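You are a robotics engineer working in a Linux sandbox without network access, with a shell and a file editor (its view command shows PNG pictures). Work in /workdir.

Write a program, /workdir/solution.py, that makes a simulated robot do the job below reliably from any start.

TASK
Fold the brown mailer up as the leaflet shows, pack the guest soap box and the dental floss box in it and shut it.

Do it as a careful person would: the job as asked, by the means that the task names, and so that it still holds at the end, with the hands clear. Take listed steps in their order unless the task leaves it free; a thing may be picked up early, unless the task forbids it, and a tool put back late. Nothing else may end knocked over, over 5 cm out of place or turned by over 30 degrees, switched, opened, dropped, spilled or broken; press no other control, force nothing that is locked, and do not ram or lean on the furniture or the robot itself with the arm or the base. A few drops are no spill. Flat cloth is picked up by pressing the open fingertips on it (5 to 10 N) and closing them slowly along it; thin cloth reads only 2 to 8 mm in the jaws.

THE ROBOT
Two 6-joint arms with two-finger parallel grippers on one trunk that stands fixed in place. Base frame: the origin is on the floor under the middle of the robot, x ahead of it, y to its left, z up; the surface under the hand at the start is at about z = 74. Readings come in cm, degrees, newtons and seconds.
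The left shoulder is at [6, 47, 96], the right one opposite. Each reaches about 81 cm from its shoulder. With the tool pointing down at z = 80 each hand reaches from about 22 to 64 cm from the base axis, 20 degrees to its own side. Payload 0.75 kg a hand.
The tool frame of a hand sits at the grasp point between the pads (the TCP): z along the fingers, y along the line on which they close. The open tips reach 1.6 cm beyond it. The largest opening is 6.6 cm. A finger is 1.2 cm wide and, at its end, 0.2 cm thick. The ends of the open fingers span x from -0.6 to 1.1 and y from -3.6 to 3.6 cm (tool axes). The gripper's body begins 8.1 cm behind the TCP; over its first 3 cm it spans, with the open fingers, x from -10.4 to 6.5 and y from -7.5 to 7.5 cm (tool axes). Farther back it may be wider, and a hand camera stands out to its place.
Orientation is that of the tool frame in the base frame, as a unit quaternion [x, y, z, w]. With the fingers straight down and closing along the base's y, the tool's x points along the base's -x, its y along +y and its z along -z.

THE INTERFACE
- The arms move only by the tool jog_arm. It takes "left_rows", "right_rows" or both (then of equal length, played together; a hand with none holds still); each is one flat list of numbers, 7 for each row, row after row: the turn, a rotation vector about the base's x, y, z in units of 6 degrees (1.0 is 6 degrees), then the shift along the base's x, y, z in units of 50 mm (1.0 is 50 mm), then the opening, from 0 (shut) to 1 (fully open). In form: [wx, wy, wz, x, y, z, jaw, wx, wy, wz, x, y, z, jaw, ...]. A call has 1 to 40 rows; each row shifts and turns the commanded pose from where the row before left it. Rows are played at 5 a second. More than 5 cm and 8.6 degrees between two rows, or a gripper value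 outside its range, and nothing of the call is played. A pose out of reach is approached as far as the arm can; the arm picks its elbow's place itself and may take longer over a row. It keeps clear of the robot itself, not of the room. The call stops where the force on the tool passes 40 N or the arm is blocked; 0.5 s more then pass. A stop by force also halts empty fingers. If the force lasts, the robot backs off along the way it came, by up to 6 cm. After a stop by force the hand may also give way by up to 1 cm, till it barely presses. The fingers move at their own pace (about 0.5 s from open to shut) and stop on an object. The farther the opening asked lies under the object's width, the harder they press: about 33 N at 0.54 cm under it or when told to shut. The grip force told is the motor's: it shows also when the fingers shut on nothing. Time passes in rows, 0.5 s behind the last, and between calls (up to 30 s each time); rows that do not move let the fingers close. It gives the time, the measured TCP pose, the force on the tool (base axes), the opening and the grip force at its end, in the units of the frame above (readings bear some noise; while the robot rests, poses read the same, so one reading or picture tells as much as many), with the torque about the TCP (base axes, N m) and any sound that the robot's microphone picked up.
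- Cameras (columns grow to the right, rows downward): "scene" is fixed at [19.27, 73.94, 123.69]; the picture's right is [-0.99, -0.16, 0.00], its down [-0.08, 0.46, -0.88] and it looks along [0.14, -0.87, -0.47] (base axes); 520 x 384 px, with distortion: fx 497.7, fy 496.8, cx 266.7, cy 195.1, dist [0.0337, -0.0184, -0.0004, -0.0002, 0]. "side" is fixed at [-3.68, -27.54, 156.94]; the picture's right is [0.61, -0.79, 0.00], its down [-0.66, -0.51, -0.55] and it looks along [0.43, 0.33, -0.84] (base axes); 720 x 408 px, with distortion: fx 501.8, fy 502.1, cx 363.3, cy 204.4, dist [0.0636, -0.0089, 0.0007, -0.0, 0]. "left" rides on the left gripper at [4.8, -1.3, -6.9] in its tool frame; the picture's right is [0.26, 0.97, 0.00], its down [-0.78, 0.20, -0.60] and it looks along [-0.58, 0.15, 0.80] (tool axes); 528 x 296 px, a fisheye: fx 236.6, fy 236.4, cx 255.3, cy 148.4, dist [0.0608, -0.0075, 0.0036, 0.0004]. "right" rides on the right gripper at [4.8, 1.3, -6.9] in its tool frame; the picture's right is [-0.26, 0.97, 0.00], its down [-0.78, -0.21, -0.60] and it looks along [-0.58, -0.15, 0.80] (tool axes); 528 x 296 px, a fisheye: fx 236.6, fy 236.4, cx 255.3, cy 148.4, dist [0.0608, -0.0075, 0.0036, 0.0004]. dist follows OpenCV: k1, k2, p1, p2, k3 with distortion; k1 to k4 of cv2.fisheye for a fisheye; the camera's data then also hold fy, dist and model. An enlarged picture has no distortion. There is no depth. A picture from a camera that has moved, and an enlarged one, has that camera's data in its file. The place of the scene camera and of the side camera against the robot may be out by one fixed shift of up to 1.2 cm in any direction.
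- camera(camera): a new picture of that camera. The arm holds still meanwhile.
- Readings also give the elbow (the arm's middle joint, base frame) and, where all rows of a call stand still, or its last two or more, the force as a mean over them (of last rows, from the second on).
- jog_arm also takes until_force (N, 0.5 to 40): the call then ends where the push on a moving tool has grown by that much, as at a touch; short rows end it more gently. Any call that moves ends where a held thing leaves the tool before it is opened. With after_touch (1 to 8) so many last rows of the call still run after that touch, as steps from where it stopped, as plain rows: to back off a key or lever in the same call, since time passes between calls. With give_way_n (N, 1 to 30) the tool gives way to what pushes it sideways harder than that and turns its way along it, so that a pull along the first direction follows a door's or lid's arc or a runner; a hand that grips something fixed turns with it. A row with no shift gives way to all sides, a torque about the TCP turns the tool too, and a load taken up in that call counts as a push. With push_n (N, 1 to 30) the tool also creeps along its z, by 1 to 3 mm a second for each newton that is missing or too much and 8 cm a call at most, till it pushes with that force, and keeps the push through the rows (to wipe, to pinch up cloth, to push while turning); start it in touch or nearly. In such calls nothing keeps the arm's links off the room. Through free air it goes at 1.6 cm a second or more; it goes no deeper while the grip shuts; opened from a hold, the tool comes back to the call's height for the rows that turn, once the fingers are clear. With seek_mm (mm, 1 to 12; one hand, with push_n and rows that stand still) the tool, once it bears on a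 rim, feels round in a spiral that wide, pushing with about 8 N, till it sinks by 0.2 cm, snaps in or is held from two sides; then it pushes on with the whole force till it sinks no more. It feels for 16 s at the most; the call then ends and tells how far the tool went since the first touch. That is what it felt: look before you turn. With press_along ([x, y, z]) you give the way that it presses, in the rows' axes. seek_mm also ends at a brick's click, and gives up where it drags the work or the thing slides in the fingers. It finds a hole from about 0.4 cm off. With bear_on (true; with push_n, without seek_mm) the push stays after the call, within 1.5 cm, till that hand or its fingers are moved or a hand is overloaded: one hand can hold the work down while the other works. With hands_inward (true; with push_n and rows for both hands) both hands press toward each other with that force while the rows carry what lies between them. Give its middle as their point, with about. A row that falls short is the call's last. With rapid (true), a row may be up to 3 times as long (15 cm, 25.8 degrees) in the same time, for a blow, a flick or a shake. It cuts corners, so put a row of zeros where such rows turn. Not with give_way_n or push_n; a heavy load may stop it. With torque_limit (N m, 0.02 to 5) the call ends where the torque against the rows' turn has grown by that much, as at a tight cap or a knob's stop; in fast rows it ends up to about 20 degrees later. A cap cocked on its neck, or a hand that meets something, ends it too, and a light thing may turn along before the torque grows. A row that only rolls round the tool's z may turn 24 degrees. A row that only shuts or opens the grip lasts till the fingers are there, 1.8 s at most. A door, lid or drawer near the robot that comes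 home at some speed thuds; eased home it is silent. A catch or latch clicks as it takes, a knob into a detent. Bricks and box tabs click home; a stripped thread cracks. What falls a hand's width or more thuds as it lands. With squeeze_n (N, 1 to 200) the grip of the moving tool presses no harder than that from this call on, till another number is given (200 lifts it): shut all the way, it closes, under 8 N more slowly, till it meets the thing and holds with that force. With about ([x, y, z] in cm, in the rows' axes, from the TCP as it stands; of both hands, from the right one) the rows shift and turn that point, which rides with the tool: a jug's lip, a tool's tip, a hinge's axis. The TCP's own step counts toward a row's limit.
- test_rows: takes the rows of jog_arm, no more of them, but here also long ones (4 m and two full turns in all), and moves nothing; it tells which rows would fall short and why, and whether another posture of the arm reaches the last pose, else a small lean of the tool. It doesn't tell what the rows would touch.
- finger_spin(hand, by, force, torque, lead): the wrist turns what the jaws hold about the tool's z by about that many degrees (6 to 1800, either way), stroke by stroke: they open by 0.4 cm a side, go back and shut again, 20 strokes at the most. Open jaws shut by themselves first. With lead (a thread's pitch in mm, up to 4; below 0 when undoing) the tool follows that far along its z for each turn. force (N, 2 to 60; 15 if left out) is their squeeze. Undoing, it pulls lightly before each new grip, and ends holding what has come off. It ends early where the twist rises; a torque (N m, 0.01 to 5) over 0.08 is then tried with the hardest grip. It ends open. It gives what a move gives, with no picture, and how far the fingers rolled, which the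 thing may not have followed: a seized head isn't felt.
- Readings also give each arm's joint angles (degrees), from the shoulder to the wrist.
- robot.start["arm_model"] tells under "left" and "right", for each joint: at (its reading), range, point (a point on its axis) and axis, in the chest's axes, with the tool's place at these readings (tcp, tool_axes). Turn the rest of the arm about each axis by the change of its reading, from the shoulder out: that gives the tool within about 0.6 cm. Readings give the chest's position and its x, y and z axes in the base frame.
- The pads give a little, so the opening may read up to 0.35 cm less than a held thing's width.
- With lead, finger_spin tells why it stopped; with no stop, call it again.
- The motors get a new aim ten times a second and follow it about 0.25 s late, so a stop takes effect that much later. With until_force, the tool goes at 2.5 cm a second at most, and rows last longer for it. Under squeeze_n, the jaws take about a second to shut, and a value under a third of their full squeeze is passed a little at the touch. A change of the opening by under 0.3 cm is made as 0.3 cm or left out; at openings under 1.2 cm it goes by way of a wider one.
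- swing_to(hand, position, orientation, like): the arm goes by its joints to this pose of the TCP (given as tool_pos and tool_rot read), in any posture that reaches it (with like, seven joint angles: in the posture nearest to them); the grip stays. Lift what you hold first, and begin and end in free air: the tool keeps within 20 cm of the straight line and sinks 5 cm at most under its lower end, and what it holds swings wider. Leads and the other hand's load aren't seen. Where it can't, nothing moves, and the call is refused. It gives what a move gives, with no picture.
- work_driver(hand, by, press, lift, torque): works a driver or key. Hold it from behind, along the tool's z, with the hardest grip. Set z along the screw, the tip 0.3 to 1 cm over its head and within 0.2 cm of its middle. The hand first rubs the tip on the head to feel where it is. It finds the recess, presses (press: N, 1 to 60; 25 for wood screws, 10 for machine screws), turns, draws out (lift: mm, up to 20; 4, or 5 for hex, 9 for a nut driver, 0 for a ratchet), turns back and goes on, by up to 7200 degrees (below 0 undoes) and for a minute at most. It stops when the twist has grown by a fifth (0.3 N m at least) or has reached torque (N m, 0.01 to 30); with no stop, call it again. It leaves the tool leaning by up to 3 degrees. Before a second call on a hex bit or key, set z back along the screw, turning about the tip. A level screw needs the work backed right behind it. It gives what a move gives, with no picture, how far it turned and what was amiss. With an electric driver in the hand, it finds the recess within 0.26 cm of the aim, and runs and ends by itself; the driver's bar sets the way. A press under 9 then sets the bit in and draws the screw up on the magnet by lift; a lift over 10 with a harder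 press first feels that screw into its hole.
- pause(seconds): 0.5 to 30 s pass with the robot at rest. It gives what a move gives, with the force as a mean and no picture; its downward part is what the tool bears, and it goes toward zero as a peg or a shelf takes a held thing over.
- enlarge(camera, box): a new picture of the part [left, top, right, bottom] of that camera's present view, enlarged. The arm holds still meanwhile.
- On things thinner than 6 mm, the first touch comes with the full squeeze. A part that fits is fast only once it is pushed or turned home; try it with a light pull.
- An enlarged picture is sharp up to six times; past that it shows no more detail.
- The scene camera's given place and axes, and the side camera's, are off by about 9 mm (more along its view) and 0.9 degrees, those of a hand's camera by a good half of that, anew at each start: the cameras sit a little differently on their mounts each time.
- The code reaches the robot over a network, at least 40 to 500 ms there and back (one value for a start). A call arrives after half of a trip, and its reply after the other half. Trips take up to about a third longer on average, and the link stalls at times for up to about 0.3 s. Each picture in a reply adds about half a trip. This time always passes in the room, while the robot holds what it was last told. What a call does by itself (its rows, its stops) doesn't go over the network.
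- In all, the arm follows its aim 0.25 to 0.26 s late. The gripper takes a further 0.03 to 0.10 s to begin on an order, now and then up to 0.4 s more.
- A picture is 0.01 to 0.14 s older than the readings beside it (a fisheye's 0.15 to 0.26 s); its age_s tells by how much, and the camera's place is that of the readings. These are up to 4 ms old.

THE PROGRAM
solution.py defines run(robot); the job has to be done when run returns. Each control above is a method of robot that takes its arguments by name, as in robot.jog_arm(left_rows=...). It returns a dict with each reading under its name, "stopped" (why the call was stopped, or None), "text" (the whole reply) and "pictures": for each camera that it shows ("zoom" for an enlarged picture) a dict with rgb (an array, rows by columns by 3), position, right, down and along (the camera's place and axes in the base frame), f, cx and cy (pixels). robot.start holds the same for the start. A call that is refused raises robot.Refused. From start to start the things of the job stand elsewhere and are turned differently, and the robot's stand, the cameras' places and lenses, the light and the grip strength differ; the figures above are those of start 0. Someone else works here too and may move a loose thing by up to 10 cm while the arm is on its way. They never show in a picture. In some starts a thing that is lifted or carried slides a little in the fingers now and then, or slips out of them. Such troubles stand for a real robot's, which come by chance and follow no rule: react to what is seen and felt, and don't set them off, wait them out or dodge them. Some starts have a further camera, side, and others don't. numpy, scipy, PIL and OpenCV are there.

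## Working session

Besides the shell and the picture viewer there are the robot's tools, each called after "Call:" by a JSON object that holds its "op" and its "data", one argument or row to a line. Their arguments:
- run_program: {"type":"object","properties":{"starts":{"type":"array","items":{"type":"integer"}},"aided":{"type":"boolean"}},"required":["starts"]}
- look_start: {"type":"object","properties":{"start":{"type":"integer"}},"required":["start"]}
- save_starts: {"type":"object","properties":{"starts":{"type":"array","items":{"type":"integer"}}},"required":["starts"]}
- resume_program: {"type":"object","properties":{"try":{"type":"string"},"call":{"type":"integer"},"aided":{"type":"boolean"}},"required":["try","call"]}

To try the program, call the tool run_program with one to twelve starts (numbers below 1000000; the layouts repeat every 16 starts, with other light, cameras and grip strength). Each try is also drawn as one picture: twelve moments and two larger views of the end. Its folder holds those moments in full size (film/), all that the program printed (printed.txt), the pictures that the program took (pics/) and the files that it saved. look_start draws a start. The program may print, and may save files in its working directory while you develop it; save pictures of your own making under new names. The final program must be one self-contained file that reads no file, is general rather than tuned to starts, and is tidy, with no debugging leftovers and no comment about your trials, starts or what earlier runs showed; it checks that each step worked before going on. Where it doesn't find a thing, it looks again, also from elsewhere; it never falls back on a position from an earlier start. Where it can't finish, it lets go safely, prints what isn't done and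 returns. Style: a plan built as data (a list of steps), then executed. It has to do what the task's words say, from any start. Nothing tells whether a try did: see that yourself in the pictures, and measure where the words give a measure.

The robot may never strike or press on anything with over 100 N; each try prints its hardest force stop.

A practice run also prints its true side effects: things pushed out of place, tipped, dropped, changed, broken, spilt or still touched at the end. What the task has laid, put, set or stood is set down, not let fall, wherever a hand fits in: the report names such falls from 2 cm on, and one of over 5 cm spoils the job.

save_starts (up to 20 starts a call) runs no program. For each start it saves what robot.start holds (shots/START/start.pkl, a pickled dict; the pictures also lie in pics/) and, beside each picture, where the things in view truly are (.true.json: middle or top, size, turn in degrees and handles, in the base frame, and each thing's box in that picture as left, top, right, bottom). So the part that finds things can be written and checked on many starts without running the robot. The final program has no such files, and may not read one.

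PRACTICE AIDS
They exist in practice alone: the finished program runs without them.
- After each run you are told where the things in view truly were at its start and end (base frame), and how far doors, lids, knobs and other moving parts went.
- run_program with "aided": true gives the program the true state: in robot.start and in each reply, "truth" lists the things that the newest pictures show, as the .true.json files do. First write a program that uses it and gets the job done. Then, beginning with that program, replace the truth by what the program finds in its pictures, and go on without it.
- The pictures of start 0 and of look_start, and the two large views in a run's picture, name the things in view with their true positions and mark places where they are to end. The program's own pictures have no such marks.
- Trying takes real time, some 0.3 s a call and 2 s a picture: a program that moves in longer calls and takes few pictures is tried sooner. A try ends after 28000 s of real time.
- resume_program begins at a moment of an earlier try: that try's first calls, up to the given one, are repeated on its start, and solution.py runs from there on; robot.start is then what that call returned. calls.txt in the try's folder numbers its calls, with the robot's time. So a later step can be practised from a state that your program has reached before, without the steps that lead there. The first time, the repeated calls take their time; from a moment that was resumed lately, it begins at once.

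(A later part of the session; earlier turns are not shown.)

```bash
cd /workdir && sed -n 1,425p src/d_steps.py
```

```text
# ---------------------------------------------------------------- the steps

def pointing(heading, dip, roll=0, lean=0):
    """Tool axes in the mailer's frame, as for the left hand.

    heading 0 points to the lid and 90 inward, dip 90 is straight down; roll 0 has the hand camera
    underneath; lean then tips the whole hand toward the robot."""
    return rot_y(-lean) @ rot_z(-heading) @ rot_y(90 + dip) @ rot_z(roll)


WALLS = {'back': 1, 'front': -1}
ROLL = ('outer', 'top', 'inner')
INSIDE_PIN = ('pin', (0.3, 2.5), (90, 70, 60, 12))
PACKING = pointing(0, 70, 180)
ELBOW_ROOM = 30.5           # the hands work low over the table this far to either side of the mailer


class Job:
    def __init__(self, robot):
        self.robot = robot
        self.arms = Arms(robot)
        self.eyes = Eyes(robot, self.arms)
        self.mailer = Mailer(34, 0, 0)
        self.seen = False           # whether nothing has touched the mailer since the last look
        self.room = None
        self.places = {}
        self.goods = {}
        self.packed = {}            # for each packed good, how far to the left it lies
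        self.sliding_force = dict.fromkeys(SIDE, 5)
        self.troubles = 0           # how many steps in a row were broken off
        self.holds = {}
        self.secured = dict.fromkeys([*SIDE, 'lid'], False)     # whether each was pressed home

    def attempt(self, step):
        """Does a step, then looks at the mailer."""
        self.troubles = 0 if self.guarded(step, *step.act) else self.troubles + 1
        self.seen = False
        for _ in range(2 * self.is_surveyed()):
            self.guarded(step, Job.look, step.moves)

    def guarded(self, step, method, *arguments):
        try:
            method(self, *arguments)
        except (Failed, self.robot.Refused) as trouble:
            print(f'Trouble with "{step.words}": {trouble}')
            self.back_off()
            return False
        return True

    # -------- helpers

    def aim(self, hand, point, axes, opening, finger=0, force=(0, 0, 0), mailer=None, **more):
        """A pose given in the mailer's frame as for the left hand, mirrored for the right one."""
        mailer = mailer or self.mailer
        s, frame = SIDE[hand], mailer.axes
        mirror = np.diag([1, s, 1])
        return Aim(mailer.at(*mirror @ point), frame @ mirror @ axes @ mirror, opening, s * finger,
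                   frame @ mirror @ force, **more)

    def seen_by(self, hand, panel, u, v, z, mailer=None):
        """Where a point of the flat blank is in the mailer's frame, both mirrored for the right hand."""
        s, mailer = SIDE[hand], mailer or self.mailer
        return mailer.local(mailer.point(panel, u, s * v, z)) * (1, s, 1)

    def obstacles(self):
        frames = self.mailer.frames()
        points = np.vstack([PANEL_POINTS[name] @ axes.T + shift for name, (axes, shift) in frames.items()])
        return np.c_[points, np.full(len(points), 0.3)]

    def travel(self, paths):
        self.arms.travel(paths, self.obstacles())

    def follow(self, hand, path, settle_at=None, **options):
        """Travels to the path's first pose and goes through the others."""
        self.travel({hand: path})
        if settle_at is not None:
            if settle_at:
                self.arms.stroke({hand: path[1:settle_at + 1]})
            self.arms.settle(hand)
        rest = path[(settle_at or 0) + 1:]
        if rest:
            self.arms.stroke({hand: rest}, **options)

    def together(self, path_of, settle_at):
        paths = {hand: path_of(hand) for hand in SIDE}
        self.travel(paths)
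        if settle_at:
            self.arms.stroke({hand: path[1:settle_at + 1] for hand, path in paths.items()})
        self.arms.settle(*SIDE)
        self.arms.stroke({hand: path[settle_at + 1:] for hand, path in paths.items()})

    def peer(self, hand, place, axes, distance):
        """The pose from which a hand's camera sees a place over its fingertips."""
        camera = place - axes @ (CLEAR_SIGHT * (1, SIDE[hand], 1)) * distance
        return Aim(camera + axes @ (TIP - (4.8, -1.3 * SIDE[hand], -6.9)), axes, FULL_OPEN)

    def sight(self, hand, axes, target, distance, mailer=None):
        """The same for a place and axes given in the mailer's frame."""
        aim = self.aim(hand, target, axes, 0, mailer=mailer)
        return self.peer(hand, aim.point, aim.axes, distance)

    def views_from(self, axes, target, distance, mailer=None):
        self.travel({hand: [self.sight(hand, axes, target, distance, mailer)]
                     for hand in SIDE if hand not in self.holds})
        self.arms.wait(0.5)
        return [self.eyes.view(hand) for hand in SIDE]

    def lookout(self):
        return (pointing(80, 48), (2, 2, 7), 29) if self.is_tray() else (pointing(85, 68), (0, 7, 2), 27)

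    def in_reach(self):
        """The mailer's place, drawn in to where both hands can look at it."""
        return Mailer(*np.clip(self.mailer.state[:3], (30, -8, -10), (46, 8, 10)))

    def waiting(self, hand):
        return self.sight(hand, *self.lookout(), self.in_reach())

    def stand_by(self, hand):
        self.travel({hand: [self.waiting(hand)]})

    def make_way(self, hand, aim):
        """Takes a hand aside if it is near a pose that the other is about to go to."""
        if np.linalg.norm(self.arms[hand].aim.point - aim.point) < 30:
            self.stand_by(hand)

    def look(self, unsure=()):
        """Finds the mailer and its folds anew, if need be from higher up."""
        if self.seen:
            return
        hidden = [crease for crease in CREASES if not carried_by('lid', crease)
                  and (self.is_tray() or crease.split()[0] in self.holds)]
        if self.is_tray():
            self.mailer = self.mailer.but({crease: 89 for crease in hidden})
        for lookout in (self.lookout(), (pointing(90, 84), (0, 0, 0), 40), (pointing(70, 77), (0, 0, 0), 36)):
            views = self.views_from(*lookout, self.in_reach())
            mailer, share = self.eyes.track(views, self.mailer, unsure, set(hidden) - set(WALLS))
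            if share > 0.4:
                moved = np.linalg.norm(mailer.at(0, 0, 0) - self.mailer.at(0, 0, 0))
                self.mailer, self.seen = mailer, True
                if self.holds and moved > 2.5:
                    raise Failed('the mailer has slipped from under the hand')
                return
            if self.holds:
                raise Failed('the mailer is not where it is held')
        raise Failed('the mailer is not to be seen')

    def over(self, hand, place):
        """Tool axes that suit a place on the table: straight down when near, leaning when far."""
        x, y, _ = place - shoulder(hand)
        return pointing(-np.degrees(np.arctan2(y, x)), np.interp(np.hypot(x, y), (35, 60), (90, 62)))

    def survey(self):
        """Finds the flat mailer, tunes arms and cameras on it, and chooses where on the table to work."""
        views = [self.eyes.view(hand) for hand in SIDE]
        views += self.views_from(pointing(50, 90), (4, 27, 0), 38) + self.views_from(pointing(90, 89), (2, 5, 0), 38)
        mailer, match = search_blank(views[2:] + [View(self.robot.camera(camera='scene')['pictures']['scene'])])
        if match < 0.3:
            self.mailer = Mailer(self.mailer.state[0] + 5, 0, 0)
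            raise Failed('the flat mailer is not to be seen')
        x, y, _ = mailer.at(4, 0, 0)
        self.mailer, middle = mailer, Mailer(np.clip(x, 34, 42), np.clip(y, -7, 7), 0)
        for axes, target, distance in [(pointing(90, 72, 65), (-3, 6, 0), 21), (pointing(90, 80), (0, 8, 0), 19),
                                       (pointing(100, 55, -20), (2, 0, 5), 22), (pointing(100, 50, -90), (9, 5, 0), 22),
                                       (pointing(90, 75, -70), (5, 7, 0), 22), (pointing(30, 75, -50), (4, 12, 0), 22)]:
            views += self.views_from(axes, target, distance, middle)
        self.mailer, share = self.eyes.calibrate(views, mailer)
        if share < SURE_SHARE:
            self.mailer = Mailer(34, 0, 0)
            raise Failed('the pictures of the mailer do not agree')
        found = {name: search_good(views[:6], name) for name in GOODS}
        self.goods = {name: Good(name, place, None) for name, place in found.items() if place is not None}
        self.room = room_on_table(views[:6], self.mailer, self.goods.values())
        self.places = {'blank': self.best_place(33, 26.5), 'box': self.best_place(41, 12)}

    def room_at(self, points):
        return sample(self.room, points[..., 1::-1] - GRID[0, 0, 1::-1])

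    def best_place(self, liked, length):
        """Where the mailer has room on the table and both hands reach it well."""
        needed = [(u, s * v, 0) for s in (1, -1) for u, v in
                  [(-9, 16), (-4, 20), (-1, 23), (9, 16), (0.7 * length, 12.6), (length, 6), (length, 0)]]
        places = corners(np.arange(30, 45), np.arange(-6, 7), (0,))
        room = self.room_at(places[:, None] + needed)
        return places[np.argmin(np.abs(places - (liked, 0, 0)) @ (1, 1.2, 0) + 4 * np.maximum(2 - room, 0).max(1))]

    # -------- holding the mailer

    def hold(self, hand, how, *where):
        """Has one hand hold the mailer, and the other look at it."""
        if self.holds != {hand: (how, where)}:
            self.let_go()
            self.stand_by(OTHER[hand])
            self.holds, self.seen = {hand: (how, where)}, False
            self.follow(hand, getattr(self, how)(hand, *where), 1)
            held, excess = self.arms[hand].aim, self.arms[hand].force[2] - 25
            if excess > 0:
                self.arms.stroke({hand: [held.but(force=held.force + excess * UP, rows=1)]})
        self.look()

    def let_go(self):
        holds, self.holds = self.holds, {}
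        for hand, (how, _) in holds.items():
            free = self.arms[hand].aim.but(force=(0, 0, 0), rows=3)
            free = free.but(opening=3) if how == 'clamp' else free.moved(0.8 * UP)
            self.seen = False
            self.arms.stroke({hand: [free, free.backed(6, pace=3, rows=1).moved(2 * UP)]})

    def back_off(self):
        """Sets down what is carried, and frees both hands from whatever they were doing."""
        self.holds, self.seen = {}, False
        for hand in SIDE:
            arm = self.arms[hand]
            if arm.squeeze == GENTLE_SQUEEZE and arm.width > 1:
                with suppress(Failed, self.robot.Refused):
                    self.arms.stroke({hand: [arm.pose().but(point=(*arm.pose().point[:2], TABLE + 1), opening=0)]},
                                     until_force=12)
            arm.squeeze = FULL_SQUEEZE
            free = arm.pose().moved(0.4 * UP, opening=min(arm.width + 2, FULL_OPEN), rows=4)
            if free.point[2] < TABLE + 24:
                with suppress(Failed, self.robot.Refused):
                    self.arms.stroke({hand: [free, free.backed(6, rows=1).moved(2 * UP)]})

    def withdraw(self):
        """Lets go of the mailer and lifts both hands well clear of it."""
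        with suppress(Failed, self.robot.Refused):
            self.let_go()
        with suppress(Failed, self.robot.Refused):
            self.travel({hand: [self.sight(hand, pointing(90, 84), (0, 10, 0), 38, Mailer(36, 0, 0))] for hand in SIDE})

    def pin(self, hand, place, posture, opening=0, force=19):
        """Presses the card down with both fingertips; place is that of the one nearer the lid."""
        axes = pointing(*posture)
        on = self.aim(hand, (*place, CARD + 0.5 * abs(axes[2, 0])), axes, opening, 1).by_finger(0)
        return [on.backed(4).moved(3 * UP), on.moved(0.8 * UP), on.but(force=-force * UP, rows=4)]

    def clamp(self, hand, mailer=None):
        """Grips the front wall, stands it upright and presses it down."""
        shape = (mailer or self.mailer).copy()

        def at(angle, opening, **more):
            shape['front'] = angle
            point = self.seen_by(hand, 'front', -HALF_DEPTH - 3.8, 2.6, CARD / 2, shape)
            return self.aim(hand, point, pointing(90, 54, 180, 90 - angle), opening, mailer=shape, **more)

        now, upright = self.mailer['front'], 90 if any(map(self.is_rolled, SIDE)) else 86.5
        return [at(now, 3).backed(6), at(now, 3), at(now, 0, rows=3), at(upright, 0, force=-10 * UP, rows=3)]

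    def work_place(self):
        return self.places['blank' if self.mailer['back'] < 60 else 'box']

    def line_up(self):
        """Slides the mailer to where it is worked on, with its lid away from the robot."""
        self.let_go()
        self.look()
        standing = max(self.mailer[hand + ' outer'] for hand in SIDE) > 20
        if standing:
            self.hold('left' if self.mailer.state[1] > 0 else 'right', 'clamp')
        stages = [self.mailer.copy() for _ in range(6)]
        for stage, part in zip(stages, np.linspace(0, 1, 6)):
            stage.state[:3] += part * (self.work_place() - stage.state[:3])
        if standing:
            self.arms.stroke({hand: [self.clamp(hand, stage)[-1].but(force=(0, 0, 0)) for stage in stages]
                              for hand in self.holds})
            self.mailer = stages[-1]
            self.let_go()
            return
        turned = self.mailer.state[2]
        spread = rot_z(-turned / 2)[:, 1] * np.interp(abs(turned), (10, 25), (11.5, 8))

        def slide(hand):
            path = [Aim(stage.at(*vec(2, 0, CARD + 0.2) + SIDE[hand] * spread), pointing(95 * SIDE[hand], 62), 0,
                        force=-5 * UP, pace=1, rows=2) for stage in stages]
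            path[1:] = [b.but(force=b.force + 3 * unit(b.point - a.point + 1e-9)) for a, b in zip(path, path[1:])]
            return [path[0].moved(lift * UP, force=(0, 0, 0)) for lift in (3, 0.8)] \
                + path + [path[-1].but(force=-5 * UP)] \
                + [path[-1].moved(lift * UP, force=(0, 0, 0), pace=3) for lift in (0.8, 4)]

        self.together(slide, 1)
        self.mailer = stages[-1]

    # -------- the goods

    def nearer_hand(self, place):
        return 'left' if (self.mailer.local(place) if self.is_tray() else place)[1] > 0 else 'right'

    def find(self, name):
        """Looks for a good where it was last seen, then in the mailer, then all over the table."""
        last = [self.goods.pop(name).place] if name in self.goods else []
        places = last + [self.mailer.at(0, 0, 0)] + list(corners((36, 54), (22, -22, 42, -42), (TABLE,)))
        for place in places:
            hand = self.nearer_hand(place)
            if self.is_tray() and self.is_within(place):
                aim = self.aim(hand, (-0.5, 0, 12), PACKING, FULL_OPEN)
                guesses = [self.mailer.at(0.4, v, CARD) for v in (2.7, -2.7)]
            else:
                aim = self.peer(hand, place, self.over(hand, place), 36 if self.is_by_the_lid(place) else 24)
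                guesses = [None]
            self.make_way(OTHER[hand], aim)
            self.travel({hand: [aim]})
            self.arms.wait(0.5)
            for guess in guesses:
                good = self.eyes.spot(hand, name, guess)
                if good:
                    self.goods[name] = good
                    return good
            self.stand_by(hand)
        raise Failed(f'the {name} is not to be seen')

    def slide_good(self, good, goal):
        """Draws a good along with the fingertips on its top; if it stays behind, they press harder the next time."""
        hand = self.nearer_hand(good.place)
        leaning = self.is_by_the_lid(good.place) and good.place[0] > 35
        start, end = (Aim(place + (good.size[2] + 0.1) * UP,
                          self.mailer.axes @ PACKING if leaning else self.over(hand, place),
                          1.5, force=-self.sliding_force[hand] * UP, rows=3) for place in (good.place, goal))
        self.follow(hand, [start.backed(0).moved(lift * UP) for lift in (7, 0.8)]
                    + [start, end.but(force=end.force + 2 * unit(goal - good.place)), end]
                    + [end.backed(0).moved(lift * UP, pace=3, rows=2) for lift in (0.8, 7)], 1)
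        good.place = goal
        if np.linalg.norm(self.find(good.name).place - goal) > 2:
            self.sliding_force[hand] = min(self.sliding_force[hand] + 4, 13)

    def set_aside(self, name):
        """Slides a good to the nearest place that is out of the hands' way and easy to pick it from."""
        self.let_go()
        good = self.find(name)
        if not self.is_aside(name):
            hand, y = self.nearer_hand(good.place), GRID[..., 1]
            aside = np.min([SIDE[hand] * (y - place[1]) for place in self.places.values()], 0)
            lacking = np.max([ELBOW_ROOM + 3 - aside, 5.5 - self.room, 35 - GRID[..., 0], 0 * y,
                              np.linalg.norm((GRID - shoulder(hand))[..., :2], axis=2) - 52], 0)
            cost = np.linalg.norm(GRID - good.place, axis=2) + 8 * lacking
            goal = GRID[np.unravel_index(cost.argmin(), cost.shape)]
            if np.linalg.norm(goal - good.place) > 1.5:
                self.slide_good(good, goal)

    def grip_on(self, hand, good):
        """The better of the two grips across a good with the lean that the hand needs in the mailer."""
        arm, options = self.arms[hand], []
        for heading in (good.heading, good.heading + 180):
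            grip = Aim(good.place + 0.75 * UP, rot_z(heading) @ PACKING, FULL_OPEN)
            q = arm.posture([grip])
            body = arm.balls(q, FULL_OPEN)[:6]
            gap = min(clearance(body, self.obstacles()), self.room_at(body).min() * 0.3 + 1)
            options.append((1000 * arm.strain([grip, grip.moved(7 * UP)], q) + 30 * max(1 - gap, 0)
                            + 2 * max(58 - q[2], 0) + 0.1 * abs(q[5]), heading, grip))
        return min(options)[2]

    def pack(self, name):
        self.let_go()
        self.look()
        good = self.find(name)
        hand = self.nearer_hand(good.place)
        goal = self.mailer.at(0.5, 2.8 * (-np.sign(sum(self.packed.values())) or SIDE[hand]), CARD)
        if not self.is_within(good.place):
            if not self.is_aside(name):
                self.set_aside(name)
            self.carry(hand, self.pick(hand, name), goal)
        elif not self.lies_well(good):
            self.slide_good(good, goal)
        if self.lies_well(self.find(name)):
            self.packed[name] = self.mailer.local(self.goods[name].place)[1]

    def lies_well(self, good):
        """Whether a good lies in the mailer, clear of where the wings and the tuck flap come down."""
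        return bool(np.all(np.abs(self.mailer.local(good.corners())[:, :2] - (0.7, 0)) < (4.7, 6.9)))

    def pick(self, hand, name):
        """Comes down on a good, looking again on the way, and grips it gently."""
        arm, good = self.arms[hand], self.goods[name]
        grip = self.grip_on(hand, good)
        self.travel({hand: [grip.moved(7 * UP), grip]})
        for height in (3, 0):
            self.arms.wait(0.5)
            again = self.eyes.spot(hand, name, good.place)
            if not again or np.linalg.norm(again.place - good.place) > 1.5 \
                    or abs(wrap(again.heading - good.heading, 180)) > 15:
                raise Failed(f'the {name} is not where it was')
            grip = grip.moved(again.place - good.place, axes=rot_z(wrap(again.heading - good.heading, 180)) @ grip.axes)
            good = self.goods[name] = again
            self.arms.stroke({hand: [grip.moved(height * UP)]})
            self.arms.settle(hand)
        arm.squeeze = GENTLE_SQUEEZE
        self.arms.stroke({hand: [grip.but(opening=0), grip.but(opening=0, rows=5)]})
        self.check_grip(hand, good)
        return good

    def check_grip(self, hand, good):
        if abs(self.arms[hand].width - good.size[1] + 0.1) > 0.55:
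            raise Failed(f'the {good.name} is not between the fingers')

    def carry(self, hand, good, goal):
        """Carries a good low over the table, lifts it over the side wall and sets it down inside."""
        arm, grip = self.arms[hand], self.arms[hand].aim
        held = grip.moved(1.2 * UP, rows=2)
        square, beside, above = (self.aim(hand, point, PACKING, 0, pace=2.5)
                                 for point in ((-2, 29, 2), (-1, 16.5, 2), (-1, 15.5, 8)))
        twist = to_rotvec(square.axes @ grip.axes.T)[2]
        ways = [[held.toward(square, part).but(axes=rot_z(part * degrees) @ held.axes) for part in np.linspace(0, 1, 7)]
                for degrees in (twist, twist - 360 * np.sign(twist))]
        self.arms.stroke({hand: min(ways, key=lambda way: arm.strain(way, arm.wanted)) + [beside]})
        good.place = vec(*beside.point[:2], TABLE)
        self.check_grip(hand, good)
        self.arms.wait(0.5)
        tips = arm.pose().point
        seen = self.eyes.spot(hand, good.name, tips - 0.75 * UP)
        slid = np.clip((seen.place - tips) @ self.mailer.axes[:, 0], -0.6, 2.5) if seen else 0
        down = Aim(goal + 0.7 * UP - slid * self.mailer.axes[:, 0], above.axes, 0, pace=1.8)
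        self.seen = False
        self.arms.stroke({hand: [above, down.moved(7 * UP, pace=2.5), down.moved(2.2 * UP)]})
        good.place = goal
        self.arms.settle(hand)
        self.arms.stroke({hand: [down.but(rows=3), down.but(force=-2 * UP, rows=2)]})
        arm.squeeze = FULL_SQUEEZE
        free = down.but(opening=good.size[1] + 0.9)
        self.arms.stroke({hand: [free, free.but(rows=3), free.moved(2 * UP),
                                 self.aim(hand, (-0.5, 1, 12), PACKING, free.opening)]})

    # -------- folding

    def flick(self, hand, edge, heading, length, angle=50, push=14):
        """Lifts a flap off the table by a fingertip pushed on its edge, and lets it spring back part way."""
        held = self.arms[OTHER[hand]].aim
```

```bash
cd /workdir && sed -n 425,857p src/d_steps.py
```

```text
        held = self.arms[OTHER[hand]].aim
        touch = self.aim(hand, (*edge, 0.15), pointing(heading, 68, -90), 5.5, 1)
        ahead = unit(touch.axes[:, 2] * (1, 1, 0))

        def braced(path):
            self.arms.stroke({hand: path, OTHER[hand]: [held.but(force=held.force - 0.5 * aim.force * (1, 1, 0), rows=1)
                                                        for aim in path]})

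        before = touch.moved(-0.6 * ahead)
        self.follow(hand, [before.moved(3 * UP), before.moved(0.8 * UP)], 1)
        braced([before.but(force=-6 * UP, rows=3), touch.but(force=5 * ahead - 5 * UP, rows=3),
                touch.but(force=push * ahead - 4.5 * UP, rows=5)])
        touch = touch.moved((self.arms[hand].pose(touch.finger).point - touch.point) * (1, 1, 0))
        path = []
        for a in np.linspace(0, angle, 8)[1:]:
            along = ahead * cos(a) - UP * sin(a)
            path.append(touch.moved(length * (ahead - along), force=push * along, pace=0.5))
        braced(path + [path[-1].but(rows=8), path[3], path[3].moved(-1.5 * ahead, force=(0, 0, 0), rows=3)])

    def flick_ear(self, hand, wall):
        s = WALLS[wall]
        self.hold(OTHER[hand], 'pin', (7.5 * s + 2.75, 4), (90, 60), 5.5)
        self.flick(hand, (7.5 * s, 13.2), 90, 4.7)
        self.mailer[f'{hand} {wall} ear'] = 14

    def ear_gap(self, hand, wall):
        return self.seen_by(hand, f'{hand} {wall} ear', 7.5 * WALLS[wall], 13.2, 0)[2]

    def side_gap(self, hand):
        return self.seen_by(hand, hand + ' inner', 0, 20.85, 0)[2]

    def slide_under(self, start, distance, gap):
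        """A fingertip goes ahead midway between the table and an edge lifted by gap; higher after a stopped move."""
        height = np.clip(gap / 2, 0.38, 0.65) + 0.15 * self.troubles
        start = start.but(point=(*start.point[:2], TABLE + height))
        return [start.moved(2.5 * UP), start.moved(0.5 * UP), start.but(rows=3),
                start.moved(distance * unit(start.axes[:, 2] * (1, 1, 0)) + 0.1 * UP, pace=0.7)]

    def raise_wall(self, wall):
        self.let_go()
        self.look()
        s, start, shape = WALLS[wall], max(self.mailer[wall], 0), self.mailer.copy()
        flat = start < 22
        dip, most, rest = (3, 59, 31) if flat else (27, 164, 88)
        place = self.mailer.state[:3]
        goal = place * (1, 1, 0) if flat else self.places['box']

        def at(hand, angle, opening=0, finger=0, down=0, carried=0, **more):
            ear = f'{hand} {wall} ear'
            shape.state[:3] = place + carried * (goal - place)
            shape[wall], shape[ear] = angle, 43 if flat else np.interp(angle, (35, 90, 164), (28, -8, -38))
            point = self.seen_by(hand, ear, s * (HALF_DEPTH + 3.1), EAR_HINGE + 1.8, CARD / 2, shape)
            axes = pointing(90 - s * shape[ear], dip, 0, s * (angle - 90))
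            return self.aim(hand, point, axes, opening, finger, -down * UP, shape, **more)

        def fold(hand):
            if start < 12:
                path = self.slide_under(at(hand, 0, 3.6, s).backed(5.9), 2.4, self.ear_gap(hand, wall))
            else:
                path = [at(hand, start, 5).backed(distance) for distance in (8, 5, 2.5, 0)]
            path += [at(hand, start, rows=6), at(hand, start, rows=2)]
            for part in np.linspace(0, 1, 11)[1:]:
                angle = start + part * (most - start)
                path.append(at(hand, angle, down=angle / 40, carried=ramp(part, 0.2, 0.8)))
            return path

        def release(hand):
            free = at(hand, rest, 4, carried=1, rows=3)
            return [at(hand, angle, down=2, carried=1) for angle in np.linspace(most, rest, 5)[1:]] \
                + [free.but(opening=0, rows=4), free, free.backed(6, pace=2.5)]

        self.together(fold, 1)
        self.arms.wait(9)
        self.arms.stroke({hand: release(hand) for hand in SIDE})
        self.mailer = shape

    def fold_ear(self, hand, wall):
        """Pushes an ear far in with one finger, while the other backs the wall from outside."""
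        self.hold(OTHER[hand], *INSIDE_PIN)
        s, ear = WALLS[wall], f'{hand} {wall} ear'
        start = min(self.mailer[ear], 60)

        def at(angle, behind=0.15, **more):
            along = np.interp(angle, (0, 60, 140), (3.6, 3.4, 3.9))
            shape = self.mailer.but({wall: 90, ear: angle})
            point = self.seen_by(hand, ear, s * (HALF_DEPTH + 2.7), EAR_HINGE + along, CARD / 2 - behind, shape)
            span = HALF_DEPTH + CARD / 2 - s * point[0] + np.interp(angle, (100, 122), (1.2, 0.1))
            return self.aim(hand, point, pointing(90 - 3 * s, 25), span * ramp(angle, 30, 75), -s,
                            **{'pace': 0.7, **more})

        path = [at(start, 2).backed(4), at(start, 2, pace=1.5)]
        self.follow(hand, path + [at(angle) for angle in np.linspace(start + 10, 148, 10)], 1)
        self.arms.wait(7)
        self.arms.stroke({hand: [at(122), at(100), at(85), at(75).backed(4, pace=2)]})
        self.mailer[ear] = 84

    def flick_side(self, hand):
        self.hold(OTHER[hand], *INSIDE_PIN)
        self.flick(hand, (0.1, 21), 90, 5.7)
        self.mailer = self.mailer.but({hand + ' outer': 5, hand + ' top': 1, hand + ' inner': 1})

    def curl(self, hand):
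        """Degrees from a side's outer wall to its inner one."""
        return self.mailer[hand + ' top'] + self.mailer[hand + ' inner']

    def raise_side(self, hand):
        """Slides the lower fingertip under a side's lifted edge and stands the side up for a while.

        A side that has begun to curl would only curl more, so there the fingertip goes on to the outer wall."""
        self.hold(OTHER[hand], 'clamp')
        curled = self.is_curled(hand)

        def at(v, z, dip=34, **more):
            return self.aim(hand, (-2.2, v, z), pointing(90, dip, -90), FULL_OPEN, 1, **more)

        def behind(angle):
            radius = np.interp(angle, (8, 20), (9, 4.8) if curled else (10.2, 9.5))
            dip = max(angle - 26, 34) if curled else 34
            return at(HALF_WIDTH + radius * cos(angle) + CARD, radius * sin(angle), dip, pace=1.2)

        arc = [behind(angle) for angle in (8, 18, 35, 52, 70, 90)]
        self.follow(hand, self.slide_under(at(22.2, 0), 2, self.side_gap(hand)) + arc, 1)
        self.arms.wait(2)
        self.arms.stroke({hand: arc[:1:-1] + [arc[2].backed(9 if curled else 4)]})
        self.mailer[hand + ' outer'] = 38

    def over_side(self, hand, v, z, dip=90, lean=26, opening=0, finger=-1, **more):
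        """A pose astride a side wall, leaning away from the lid; finger -1 is the inner one."""
        axes = pointing(90, dip, -90) @ rot_y(-lean)
        return self.aim(hand, (-0.8, v, z), axes, opening, finger, **{'pace': 0.8, **more})

    def roll_side(self, hand):
        """Rolls a raised side over the ears; one that is curled already is first pushed up from behind."""
        self.hold(OTHER[hand], 'clamp')
        names, at = [f'{hand} {name}' for name in ROLL], partial(self.over_side, hand)
        outer, curl = self.mailer[hand + ' outer'], self.curl(hand)

        def outside(panel, v, outer, curl=0):
            top = min(0.6 * curl, 88)
            shape = self.mailer.but(dict(zip(names, (outer, top, curl - top))))
            return self.seen_by(hand, f'{hand} {panel}', 0, v, -0.1, shape)[1:]

        def on(outer, curl, radius, dip=90, lean=26):
            v, z = outside('inner', INNER_HINGE + radius, outer, curl)
            return at(v, z, dip, lean, (np.interp(curl, (20, 90, 130), (12, 10.6, 9.3)) - v) / sin(dip) * (outer > 80))

        def behind(outer):
            return at(*outside('outer', HALF_WIDTH + 4.3, outer), max(outer - 26, 28),
                      np.interp(outer, (70, 90), (5, 12)), FULL_OPEN, 1)

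        if curl > 35:
            start = min(outer, 48) - 15
            path = [behind(start).backed(7)] + [behind(angle) for angle in np.linspace(start, 90, 4)] \
                + [at(9, 4.4, dip, lean, opening, 1, force=(0, -push, 0), rows=4)
                   for dip, lean, opening, push in [(66, 16, 6, 3.5), (73, 22, 4.8, 3), (77, 26, 4.1, 1.5)]]
        else:
            path = [on(15, 0, 4, 48, 5).backed(3), on(22, 0, 4, 48, 5), on(40, 5, 4, 48, 5), on(58, 7, 4, 52, 5),
                    on(72, 9, 3.5, 60, 5), on(86, 20, 3, 66, 10), on(90, 45, 2.8, 68, 16), on(90, 68, 2.8, 72, 22),
                    on(90, 90, 2.8, 74), on(90, 110, 2.8, 76)]
        path += [on(90, 130, 3.4, 80), on(90, 142, 4.4, 88), at(5.8, 1.8, 95, opening=3.8),
                 at(6.2, 1.6, 99, opening=3.6, rows=3)]
        if outer <= 84:
            self.secured[hand], self.arms.heard = False, ''
        self.follow(hand, path, 1)
        self.mailer = self.mailer.but(dict.fromkeys(names, 90))
        self.latch_side(hand)

    def latch_side(self, hand):
        """Pinches a rolled side and tilts the fingers, which levers its inner wall down, till the tab clicks."""
        at = partial(self.over_side, hand, finger=0, rows=2)
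        pinch, lever, loose = at(8.5, 2.6), at(8.75, 2.6, 105, force=-7 * UP), at(8.4, 2.6, opening=1.9)
        for _ in range(4):
            self.arms.stroke({hand: [pinch.but(rows=6), pinch.but(rows=3), lever.but(rows=6), lever,
                                     at(8.6, 2.6, 104, opening=2.2), at(8.6, 2.6, 103, opening=2.2), loose]})
            self.secured[hand] = 'click' in self.arms.heard
            if self.secured[hand]:
                break
        self.arms.stroke({hand: [loose.backed(5.4, opening=2.2), at(12, 11, 80, pace=3, rows=1)]})

    def fold_tuck(self, hand):
        """Grips the tuck flap and turns it forward."""
        self.hold(OTHER[hand], 'steady')
        shape, start = self.mailer.copy(), self.mailer['tuck']

        def at(angle, opening=0, **more):
            shape['tuck'] = angle
            point = self.seen_by(hand, 'tuck', TUCK_HINGE + 3.4, 5.3, CARD / 2, shape)
            axes = pointing(90, 18, 0, shape['back'] + shape['lid'] + angle - 90)
            return self.aim(hand, point, axes, opening, **more)

        self.follow(hand, [at(start, 4).backed(6), at(start, 4), at(start, rows=5)]
                    + [at(angle) for angle in np.linspace(start, 118, 9)], 0)
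        self.arms.wait(1)
        self.arms.stroke({hand: [at(100), at(84), at(68), at(68, 3, rows=3), at(68, 3).backed(7, pace=2.5)]})
        self.mailer['tuck'] = 62

    def bend_wing(self, hand):
        """Grips a wing of the lid and turns it forward."""
        self.hold(OTHER[hand], 'steady')
        wing = hand + ' wing'
        start, lean = self.mailer[wing], self.mailer['back'] + self.mailer['lid'] - 90

        def at(angle, opening=0, **more):
            point = self.seen_by(hand, wing, LID_HINGE + 5.6, WING_HINGE + 2.4, CARD / 2,
                                 self.mailer.but({wing: angle}))
            return self.aim(hand, point, pointing(90 - angle, 15, 0, lean), opening, **more)

        self.follow(hand, [at(start, 4.5).backed(7), at(start, 4.5), at(start, rows=6)]
                    + [at(angle) for angle in np.linspace(start, 86, 7)], 0)
        self.arms.wait(3)
        self.arms.stroke({hand: [at(66), at(48), at(48, 4, rows=3), at(48, 4).backed(6, pace=2.5)]})
        self.mailer[wing] = 45

    def press_wing(self, hand):
        """Pushes a wing on toward the lid, and pinches its edge against the lid so that it stays square."""
        self.hold(OTHER[hand], 'steady')
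        wing = hand + ' wing'
        start, axes = self.mailer[wing], pointing(90, 15, 0, self.mailer['back'] + self.mailer['lid'] - 90)

        def at(angle, behind=0.15, **more):
            out = np.interp(angle, (110, 135), (3.7, 4.9))
            point = self.seen_by(hand, wing, LID_HINGE + 5.6, WING_HINGE + out, CARD / 2 - behind,
                                 self.mailer.but({wing: angle}))
            opening = out * sin(angle) + CARD + np.interp(angle, (125, 150), (1, 0))
            aim = self.aim(hand, point, axes, opening, -1, **{'pace': 0.8, **more})
            return aim.backed(-1.3 * ramp(angle, 130, 150))

        self.follow(hand, [at(start, 1).backed(6), at(start, 1, pace=1.5)]
                    + [at(angle) for angle in np.linspace(start, 165, 12)], 1)
        self.arms.wait(7)
        pinch = at(165).by_finger(SIDE[hand])
        free = pinch.moved(0.5 * SIDE[hand] * pinch.axes[:, 1], opening=FULL_OPEN, rows=8)
        self.arms.stroke({hand: [free, free.but(rows=2), free.backed(11, pace=2)]})
        self.mailer[wing] = 95

    def steady(self, hand):
        """Presses on the top of a side wall; the lower fingertip, set against the wall, places the upper one."""
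        on = self.aim(hand, (-0.8, 8.05, 6.1), pointing(90, 27, -90), 1.5, -1, -18 * UP, rows=4)
        above = on.moved(0.65 * UP, force=(0, 0, 0), pace=0.6)
        beside = above.moved(2 * SIDE[hand] * self.mailer.axes[:, 1])
        return [beside.backed(3), beside, above, on]

    def on_lid(self, hand, angle, behind=0.15, **more):
        """The shut fingertips on the outside of the lid, near the tuck flap."""
        point = self.seen_by(hand, 'lid', TUCK_HINGE - 1.8, 3, CARD / 2 - behind, self.mailer.but({'lid': angle}))
        axes = pointing(90, 38, 180, np.interp(angle, (0, 70), (-23, 0)))
        return self.aim(hand, point, axes, 0, **{'pace': 1, **more})

    def lower_lid(self, hand):
        self.hold(OTHER[hand], 'steady')
        lid = self.mailer['lid']
        self.follow(hand, [self.on_lid(hand, lid, 2.3).backed(5), self.on_lid(hand, lid, 2.3)]
                    + [self.on_lid(hand, angle) for angle in np.linspace(lid, 70, 8)], 1)
        self.arms.wait(3)
        path = [self.on_lid(hand, angle) for angle in (55, 40, 30)]
        self.arms.stroke({hand: path + [path[-1].backed(5, pace=2)]})
        self.mailer['lid'] = 38

    def tuck_in(self, hand):
        """Pinches the tuck flap under the lid, near the steadying hand, and leads it behind the front wall."""
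        self.hold(OTHER[hand], 'steady')

        def at(lid, tuck, push=0.0, gap=0.0, **more):
            back = np.interp(push, (0, 3), (self.mailer['back'], 85))
            shape = self.mailer.but({'back': back, 'lid': lid, 'tuck': tuck})
            return self.aim(hand, self.seen_by(hand, 'tuck', TUCK_HINGE + 3.2, -3.5, -0.1, shape),
                            pointing(90, 40, 180, back + lid + tuck / 2 - 180), 6.4 * cos(tuck / 2) + 0.4 + gap, 1,
                            -push * vec(cos(back + lid), 0, sin(back + lid)), **{'pace': 0.7, **more})

        def atop(lid, press, **more):
            point = self.seen_by(hand, 'lid', TUCK_HINGE - 3.2, -3.5, -0.1, self.mailer.but({'back': 87, 'lid': lid}))
            return self.aim(hand, point, pointing(90, 40, 180, 8), 5.8, -1, -press * UP, **{'pace': 0.7, **more})

        lid, tuck = self.mailer['lid'], self.mailer['tuck']
        tipped = min(lid + 10, 62)
        reach = at(lid, tuck, pace=1.5).moved(self.mailer.frames()['lid'][0] @ (0.9, 0, -1.1))
        bend = [at(tipped + part * (45 - tipped), tuck + part * (115 - tuck), 5 * part, ramp(part, 0, 0.3), rows=2)
                for part in np.linspace(0, 1, 5)]
        self.follow(hand, [reach.backed(5), reach, at(tipped, tuck).moved(0.7 * UP)] + bend + [at(45, 115, 5, rows=6)]
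                    + [at(angle, 115, 3) for angle in np.linspace(45, 72, 6)], 1)
        self.arms.stroke({hand: [atop(76, 1, rows=5), atop(83, 4)]})
        self.arms.stroke({hand: [atop(70, 0), atop(65, 0).backed(9, pace=2)]})
        self.mailer['lid'], self.mailer['tuck'] = 83, 93

    def shut_lid(self, hand):
        self.hold(OTHER[hand], 'steady')
        above, press = self.on_lid(hand, self.mailer['lid'], 1.5), self.on_lid(hand, 93, force=-13 * UP, rows=5)
        self.follow(hand, [above.backed(5), above, self.on_lid(hand, 90, force=-3 * UP, pace=0.6), press, press,
                           self.on_lid(hand, 80, rows=3), self.on_lid(hand, 80).backed(5, pace=2)], 1)
        self.mailer['lid'] = self.mailer['tuck'] = 90
        self.secured['lid'] = True
        self.let_go()

    # -------- what counts as done

    def is_surveyed(self):
        return bool(self.places)

    def is_within(self, place):
        return bool(np.all(np.abs(self.mailer.local(place)[:2]) < (HALF_DEPTH, HALF_WIDTH)))

    def is_by_the_lid(self, place):
        return self.mailer['back'] > 20 and np.linalg.norm(self.mailer.local(place)) < 27

    def is_aside(self, name):
        """Whether a good lies out of the hands' way and within easy reach."""
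        if name not in self.goods:
            return False
        place = self.goods[name].place
        return all(abs(place[1] - y) > ELBOW_ROOM for _, y, _ in self.places.values()) and place[0] > 26 \
            and np.linalg.norm((place - shoulder(self.nearer_hand(place)))[:2]) < 56.5

    def is_cleared(self, name):
        return self.is_tray() or self.is_aside(name)

    def is_lined_up(self):
        if not self.places:
            return False
        off = self.mailer.state[:3] - self.work_place()
        begun = self.mailer.state[3:].max() > 7
        return self.is_tucked() or max(np.hypot(*off[:2]), abs(off[2]) / 2.5) < (3.5 if begun else 1.8)

    def is_flicked(self, hand, wall):
        return self.mailer[f'{hand} {wall} ear'] > 8 or self.mailer[wall] > 12

    def is_lifted(self, wall):
        return self.mailer[wall] >= 22

    def is_upright(self, wall):
        return self.mailer[wall] > 73 or any(self.mailer[f'{hand} {wall} ear'] > 45 for hand in SIDE)

    def is_turned_in(self, hand, wall):
        return self.mailer[f'{hand} {wall} ear'] > (55 if self.is_curled(hand) else 74) or self.is_raised(hand)

    def is_edge_up(self, hand):
        return self.side_gap(hand) > 0.8 or self.is_raised(hand)

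    def is_curled(self, hand):
        return self.curl(hand) > 19

    def is_raised(self, hand):
        return self.mailer[hand + ' outer'] > 24

    def is_rolled(self, hand):
        return self.secured[hand] and self.mailer[hand + ' outer'] > 75

    def is_tray(self):
        return all(map(self.is_rolled, SIDE))

    def is_packed(self, name):
        return name in self.packed

    def is_folded(self, degrees, crease):
        return self.mailer[crease] > degrees or self.is_tucked()

    def is_square(self, wing):
        return self.is_folded(76 if self.mailer['lid'] > 28 else 87, wing)

    def is_tucked(self):
        return self.mailer['lid'] > 65

    def is_shut(self):
        return self.seen and self.secured['lid'] and self.mailer['lid'] > 82


def panel_points(outline, gap=1.5):
    """Points spread over a panel."""
    low, high = outline.min(0), outline.max(0)
    grid = corners(*[np.linspace(a, b, int((b - a) / gap) + 2) for a, b in zip(low, high)], (CARD / 2,))
    inside = [cv2.pointPolygonTest(outline.astype(np.float32), tuple(p[:2]), True) > -0.2 for p in grid]
    return np.vstack([grid[inside], np.c_[outline, np.full(len(outline), CARD / 2)]])


PANEL_POINTS = {name: panel_points(panel['outline']) for name, panel in PANELS.items()}


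# ---------------------------------------------------------------- the plan

# act and done are a method of Job with its arguments; moves names the parts to look at afterwards.
# A step that is not needed is left as it is once its tries are used up.
Step = namedtuple('Step', 'words act done moves tries needed', defaults=((), 4, True))


def make_plan():
    plan = [Step('find the mailer', (Job.survey,), (Job.is_surveyed,))]
    plan += [Step(f'slide the {name} aside', (Job.set_aside, name), (Job.is_cleared, name), needed=False)
             for name in GOODS]
    plan += [Step('line the mailer up', (Job.line_up,), (Job.is_lined_up,), tries=10, needed=False)]
    for wall in WALLS:
        plan += [Step(f'lift the {hand} {wall} ear', (Job.flick_ear, hand, wall), (Job.is_flicked, hand, wall),
                      [f'{hand} {wall} ear'], 6) for hand in SIDE]
        moves = [wall] + [f'{hand} {wall} ear' for hand in SIDE]
        plan += [Step(f'lift the {wall} wall', (Job.raise_wall, wall), (Job.is_lifted, wall), moves),
                 Step(f'stand the {wall} wall up', (Job.raise_wall, wall), (Job.is_upright, wall), moves)]
    for hand in ('right', 'left'):
        plan += [Step(f'turn the {hand} {wall} ear in', (Job.fold_ear, hand, wall), (Job.is_turned_in, hand, wall),
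                      [f'{hand} {wall} ear']) for wall in ('front', 'back')]
        plan += [Step(f'lift the {hand} side', (Job.flick_side, hand), (Job.is_edge_up, hand), [hand + ' outer'], 8)]
    for hand in SIDE:
        plan += [Step(f'raise the {hand} side', (Job.raise_side, hand), (Job.is_raised, hand), [hand], 5),
                 Step(f'roll the {hand} side in', (Job.roll_side, hand), (Job.is_rolled, hand), [hand], 6)]
    plan += [Step(f'pack the {name}', (Job.pack, name), (Job.is_packed, name), tries=7) for name in GOODS]
    plan += [Step('bend the tuck flap', (Job.fold_tuck, 'right'), (Job.is_folded, 40, 'tuck'), ['tuck'])]
    for hand in ('right', 'left'):
        wing = hand + ' wing'
        plan += [Step(f'bend the {wing}', (Job.bend_wing, hand), (Job.is_folded, 30, wing), [wing]),
                 Step(f'square the {wing}', (Job.press_wing, hand), (Job.is_square, wing), [wing])]
    return plan + [Step('lower the lid', (Job.lower_lid, 'left'), (Job.is_folded, 28, 'lid'), ['lid']),
                   Step('tuck the flap in', (Job.tuck_in, 'left'), (Job.is_tucked,), ['lid', 'tuck'], 6),
                   Step('press the lid shut', (Job.shut_lid, 'left'), (Job.is_shut,), ['lid', 'tuck'])]


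def work(job, plan):
    """Always does the first step that is not done, and looks at what came of it."""
    tried = Counter()
    while True:
        left = [step for step in plan
                if not step.done[0](job, *step.done[1:]) and (step.needed or tried[step.words] < step.tries)]
        if not left or tried[left[0].words] == left[0].tries:
            return left
        step = left[0]
        tried[step.words] += 1
        job.attempt(step)


def run(robot):
    job = Job(robot)
    for hand in SIDE:
        with suppress(robot.Refused):
            job.arms.anchor(hand)
    left = [step.words for step in work(job, make_plan()) if step.needed]
    job.withdraw()
    print('Not done: ' + ', '.join(left) if left else 'The mailer is packed and shut.')
```

```bash
cd /workdir && cat tools/mk.py && ls runs/099*/ && sed -n '1,5p;195,205p' runs/099*/calls.txt | cut -c1-160 && grep -n -E " 56[0-9]\.| 58[0-9]\." runs/099*/calls.txt | cut -c1-140; cat exp/x_106.py
```

```text
# mk.py FIRST LAST [run-folder to resume from] [truth=0]
import sys,base64,pickle,glob
a=[x for x in sys.argv[1:] if '=' not in x]; kw=dict(x.split('=') for x in sys.argv[1:] if '=' in x)
src=''.join(open(f).read() for f in sorted(glob.glob('/workdir/src/[a-d]_*.py'))); state=''
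if len(a)>2:
    d=sorted(glob.glob(f'/workdir/runs/{a[2]}*'))[0]; b=open(f'{d}/state{a[0]}.pkl','rb').read(); state=base64.b64encode(b).decode(); print('resume',d.split('/')[-1],'call',pickle.loads(b)[3]['n'])
extra=open(kw['extra']).read() if 'extra' in kw else ''
open('/workdir/solution.py','w').write(src+f'\nVERBOSE={[w for w in kw.get("v","").split(",") if w]}\nFIRST,LAST,MOST,STATE={a[0]},{a[1]},{kw.get("most",3)},{state!r}\n'+open('/workdir/exp/real.py').read()+extra)
calls.txt
film
film.png
log.txt
pics
printed.txt
solution.py
state10.pkl
state11.pkl
state12.pkl
state13.pkl
state14.pkl
state15.pkl
state16.pkl
state17.pkl
state18.pkl
state19.pkl
state20.pkl
state21.pkl
state4.pkl
state5.pkl
state6.pkl
state7.pkl
state8.pkl
state9.pkl
views.pkl
1 0.8 s swing_to
2 1.6 s swing_to
3 1.8 s camera
4 2.0 s camera
5 4.5 s jog_arm
195 318.1 s jog_arm
196 320.7 s jog_arm
197 324.2 s jog_arm
198 325.3 s pause
199 325.4 s camera
200 325.6 s camera
201 326.0 s camera
202 327.1 s swing_to
203 327.9 s swing_to
204 328.8 s jog_arm
205 329.9 s pause
310:310 562.2 s jog_arm
311:311 564.3 s jog_arm
312:312 565.4 s pause
313:313 565.5 s camera
314:314 565.7 s camera
315:315 568.4 s jog_arm
321:321 583.4 s jog_arm
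322:322 586.3 s jog_arm
323:323 587.4 s pause
324:324 587.5 s camera
325:325 587.7 s camera

_work=work
def work(job,plan):
    job.holds={}; job.seen=False
    for h in SIDE: job.arms.anchor(h)
    job.mailer=Mailer(41,0,0).but({'back':86,'left back ear':-10,'right back ear':-10,'left front ear':16,'right front ear':16}); job.look(); log(short(job.mailer.state),job.eyes.calibration)
    return _work(job,plan)
def together(self, path_of, settle_at):
    paths = {hand: path_of(hand) for hand in SIDE}
    self.travel(paths)
    self.arms.stroke({hand: path[1:settle_at + 1] for hand, path in paths.items()})
    self.arms.settle(*SIDE)
    for k in (2,3):
        was={h:self.arms[h].aim for h in SIDE}
        for f in (.25,.5,.75,1): self.arms.stroke({h:[was[h].toward(p[k],f).but(rows=1)] for h,p in paths.items()}); r=self.robot.pause(seconds=.5); log('        T',r['left_wrist_torque'],r['right_wrist_torque'])
        self.robot.zoom(self.arms['left'].aim.point,5); self.robot.camera(camera='left')
    self.arms.stroke({hand: path[4:] for hand, path in paths.items()})
if 'rows' in VERBOSE: Job.together=together
```

```bash
cd /workdir && ls tools exp | head -120; grep -h -E "lift (left|right) side" runs/0[6-9]*/log.txt | awk '{print $3,$4,$5,($NF=="UNDONE")}' | sort | uniq -c
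```

```text
exp:
base0.py
creep.py
d_steps_old1.py
e1.py
e2.py
e3.py
e4.py
e5.py
e6.py
fits.pkl
geo.py
jl.py
kin.py
real.py
x.py
x1.py
x10.py
x2.py
x3.py
x4.py
x5.py
x6.py
x7.py
x8.py
x9.py
x_106.py
x_drag.py
x_jam.py
x_pinch.py
x_relift.py
x_rep.py
x_rep2.py
x_sl.py
x_tk.py
x_top.py

tools:
calfit.py
cam.py
clicks.py
e
ears.py
ed.py
final.sh
flatfit.py
flicks.py
lidfit.py
log.sh
margins.py
mk.py
odd.sh
post.py
retrack.py
servo.py
servo2.py
servo3.py
sheet.py
sides.py
spots.py
summ.py
v.py
     24 lift left side 0
     15 lift left side 1
     26 lift right side 0
     18 lift right side 1
```

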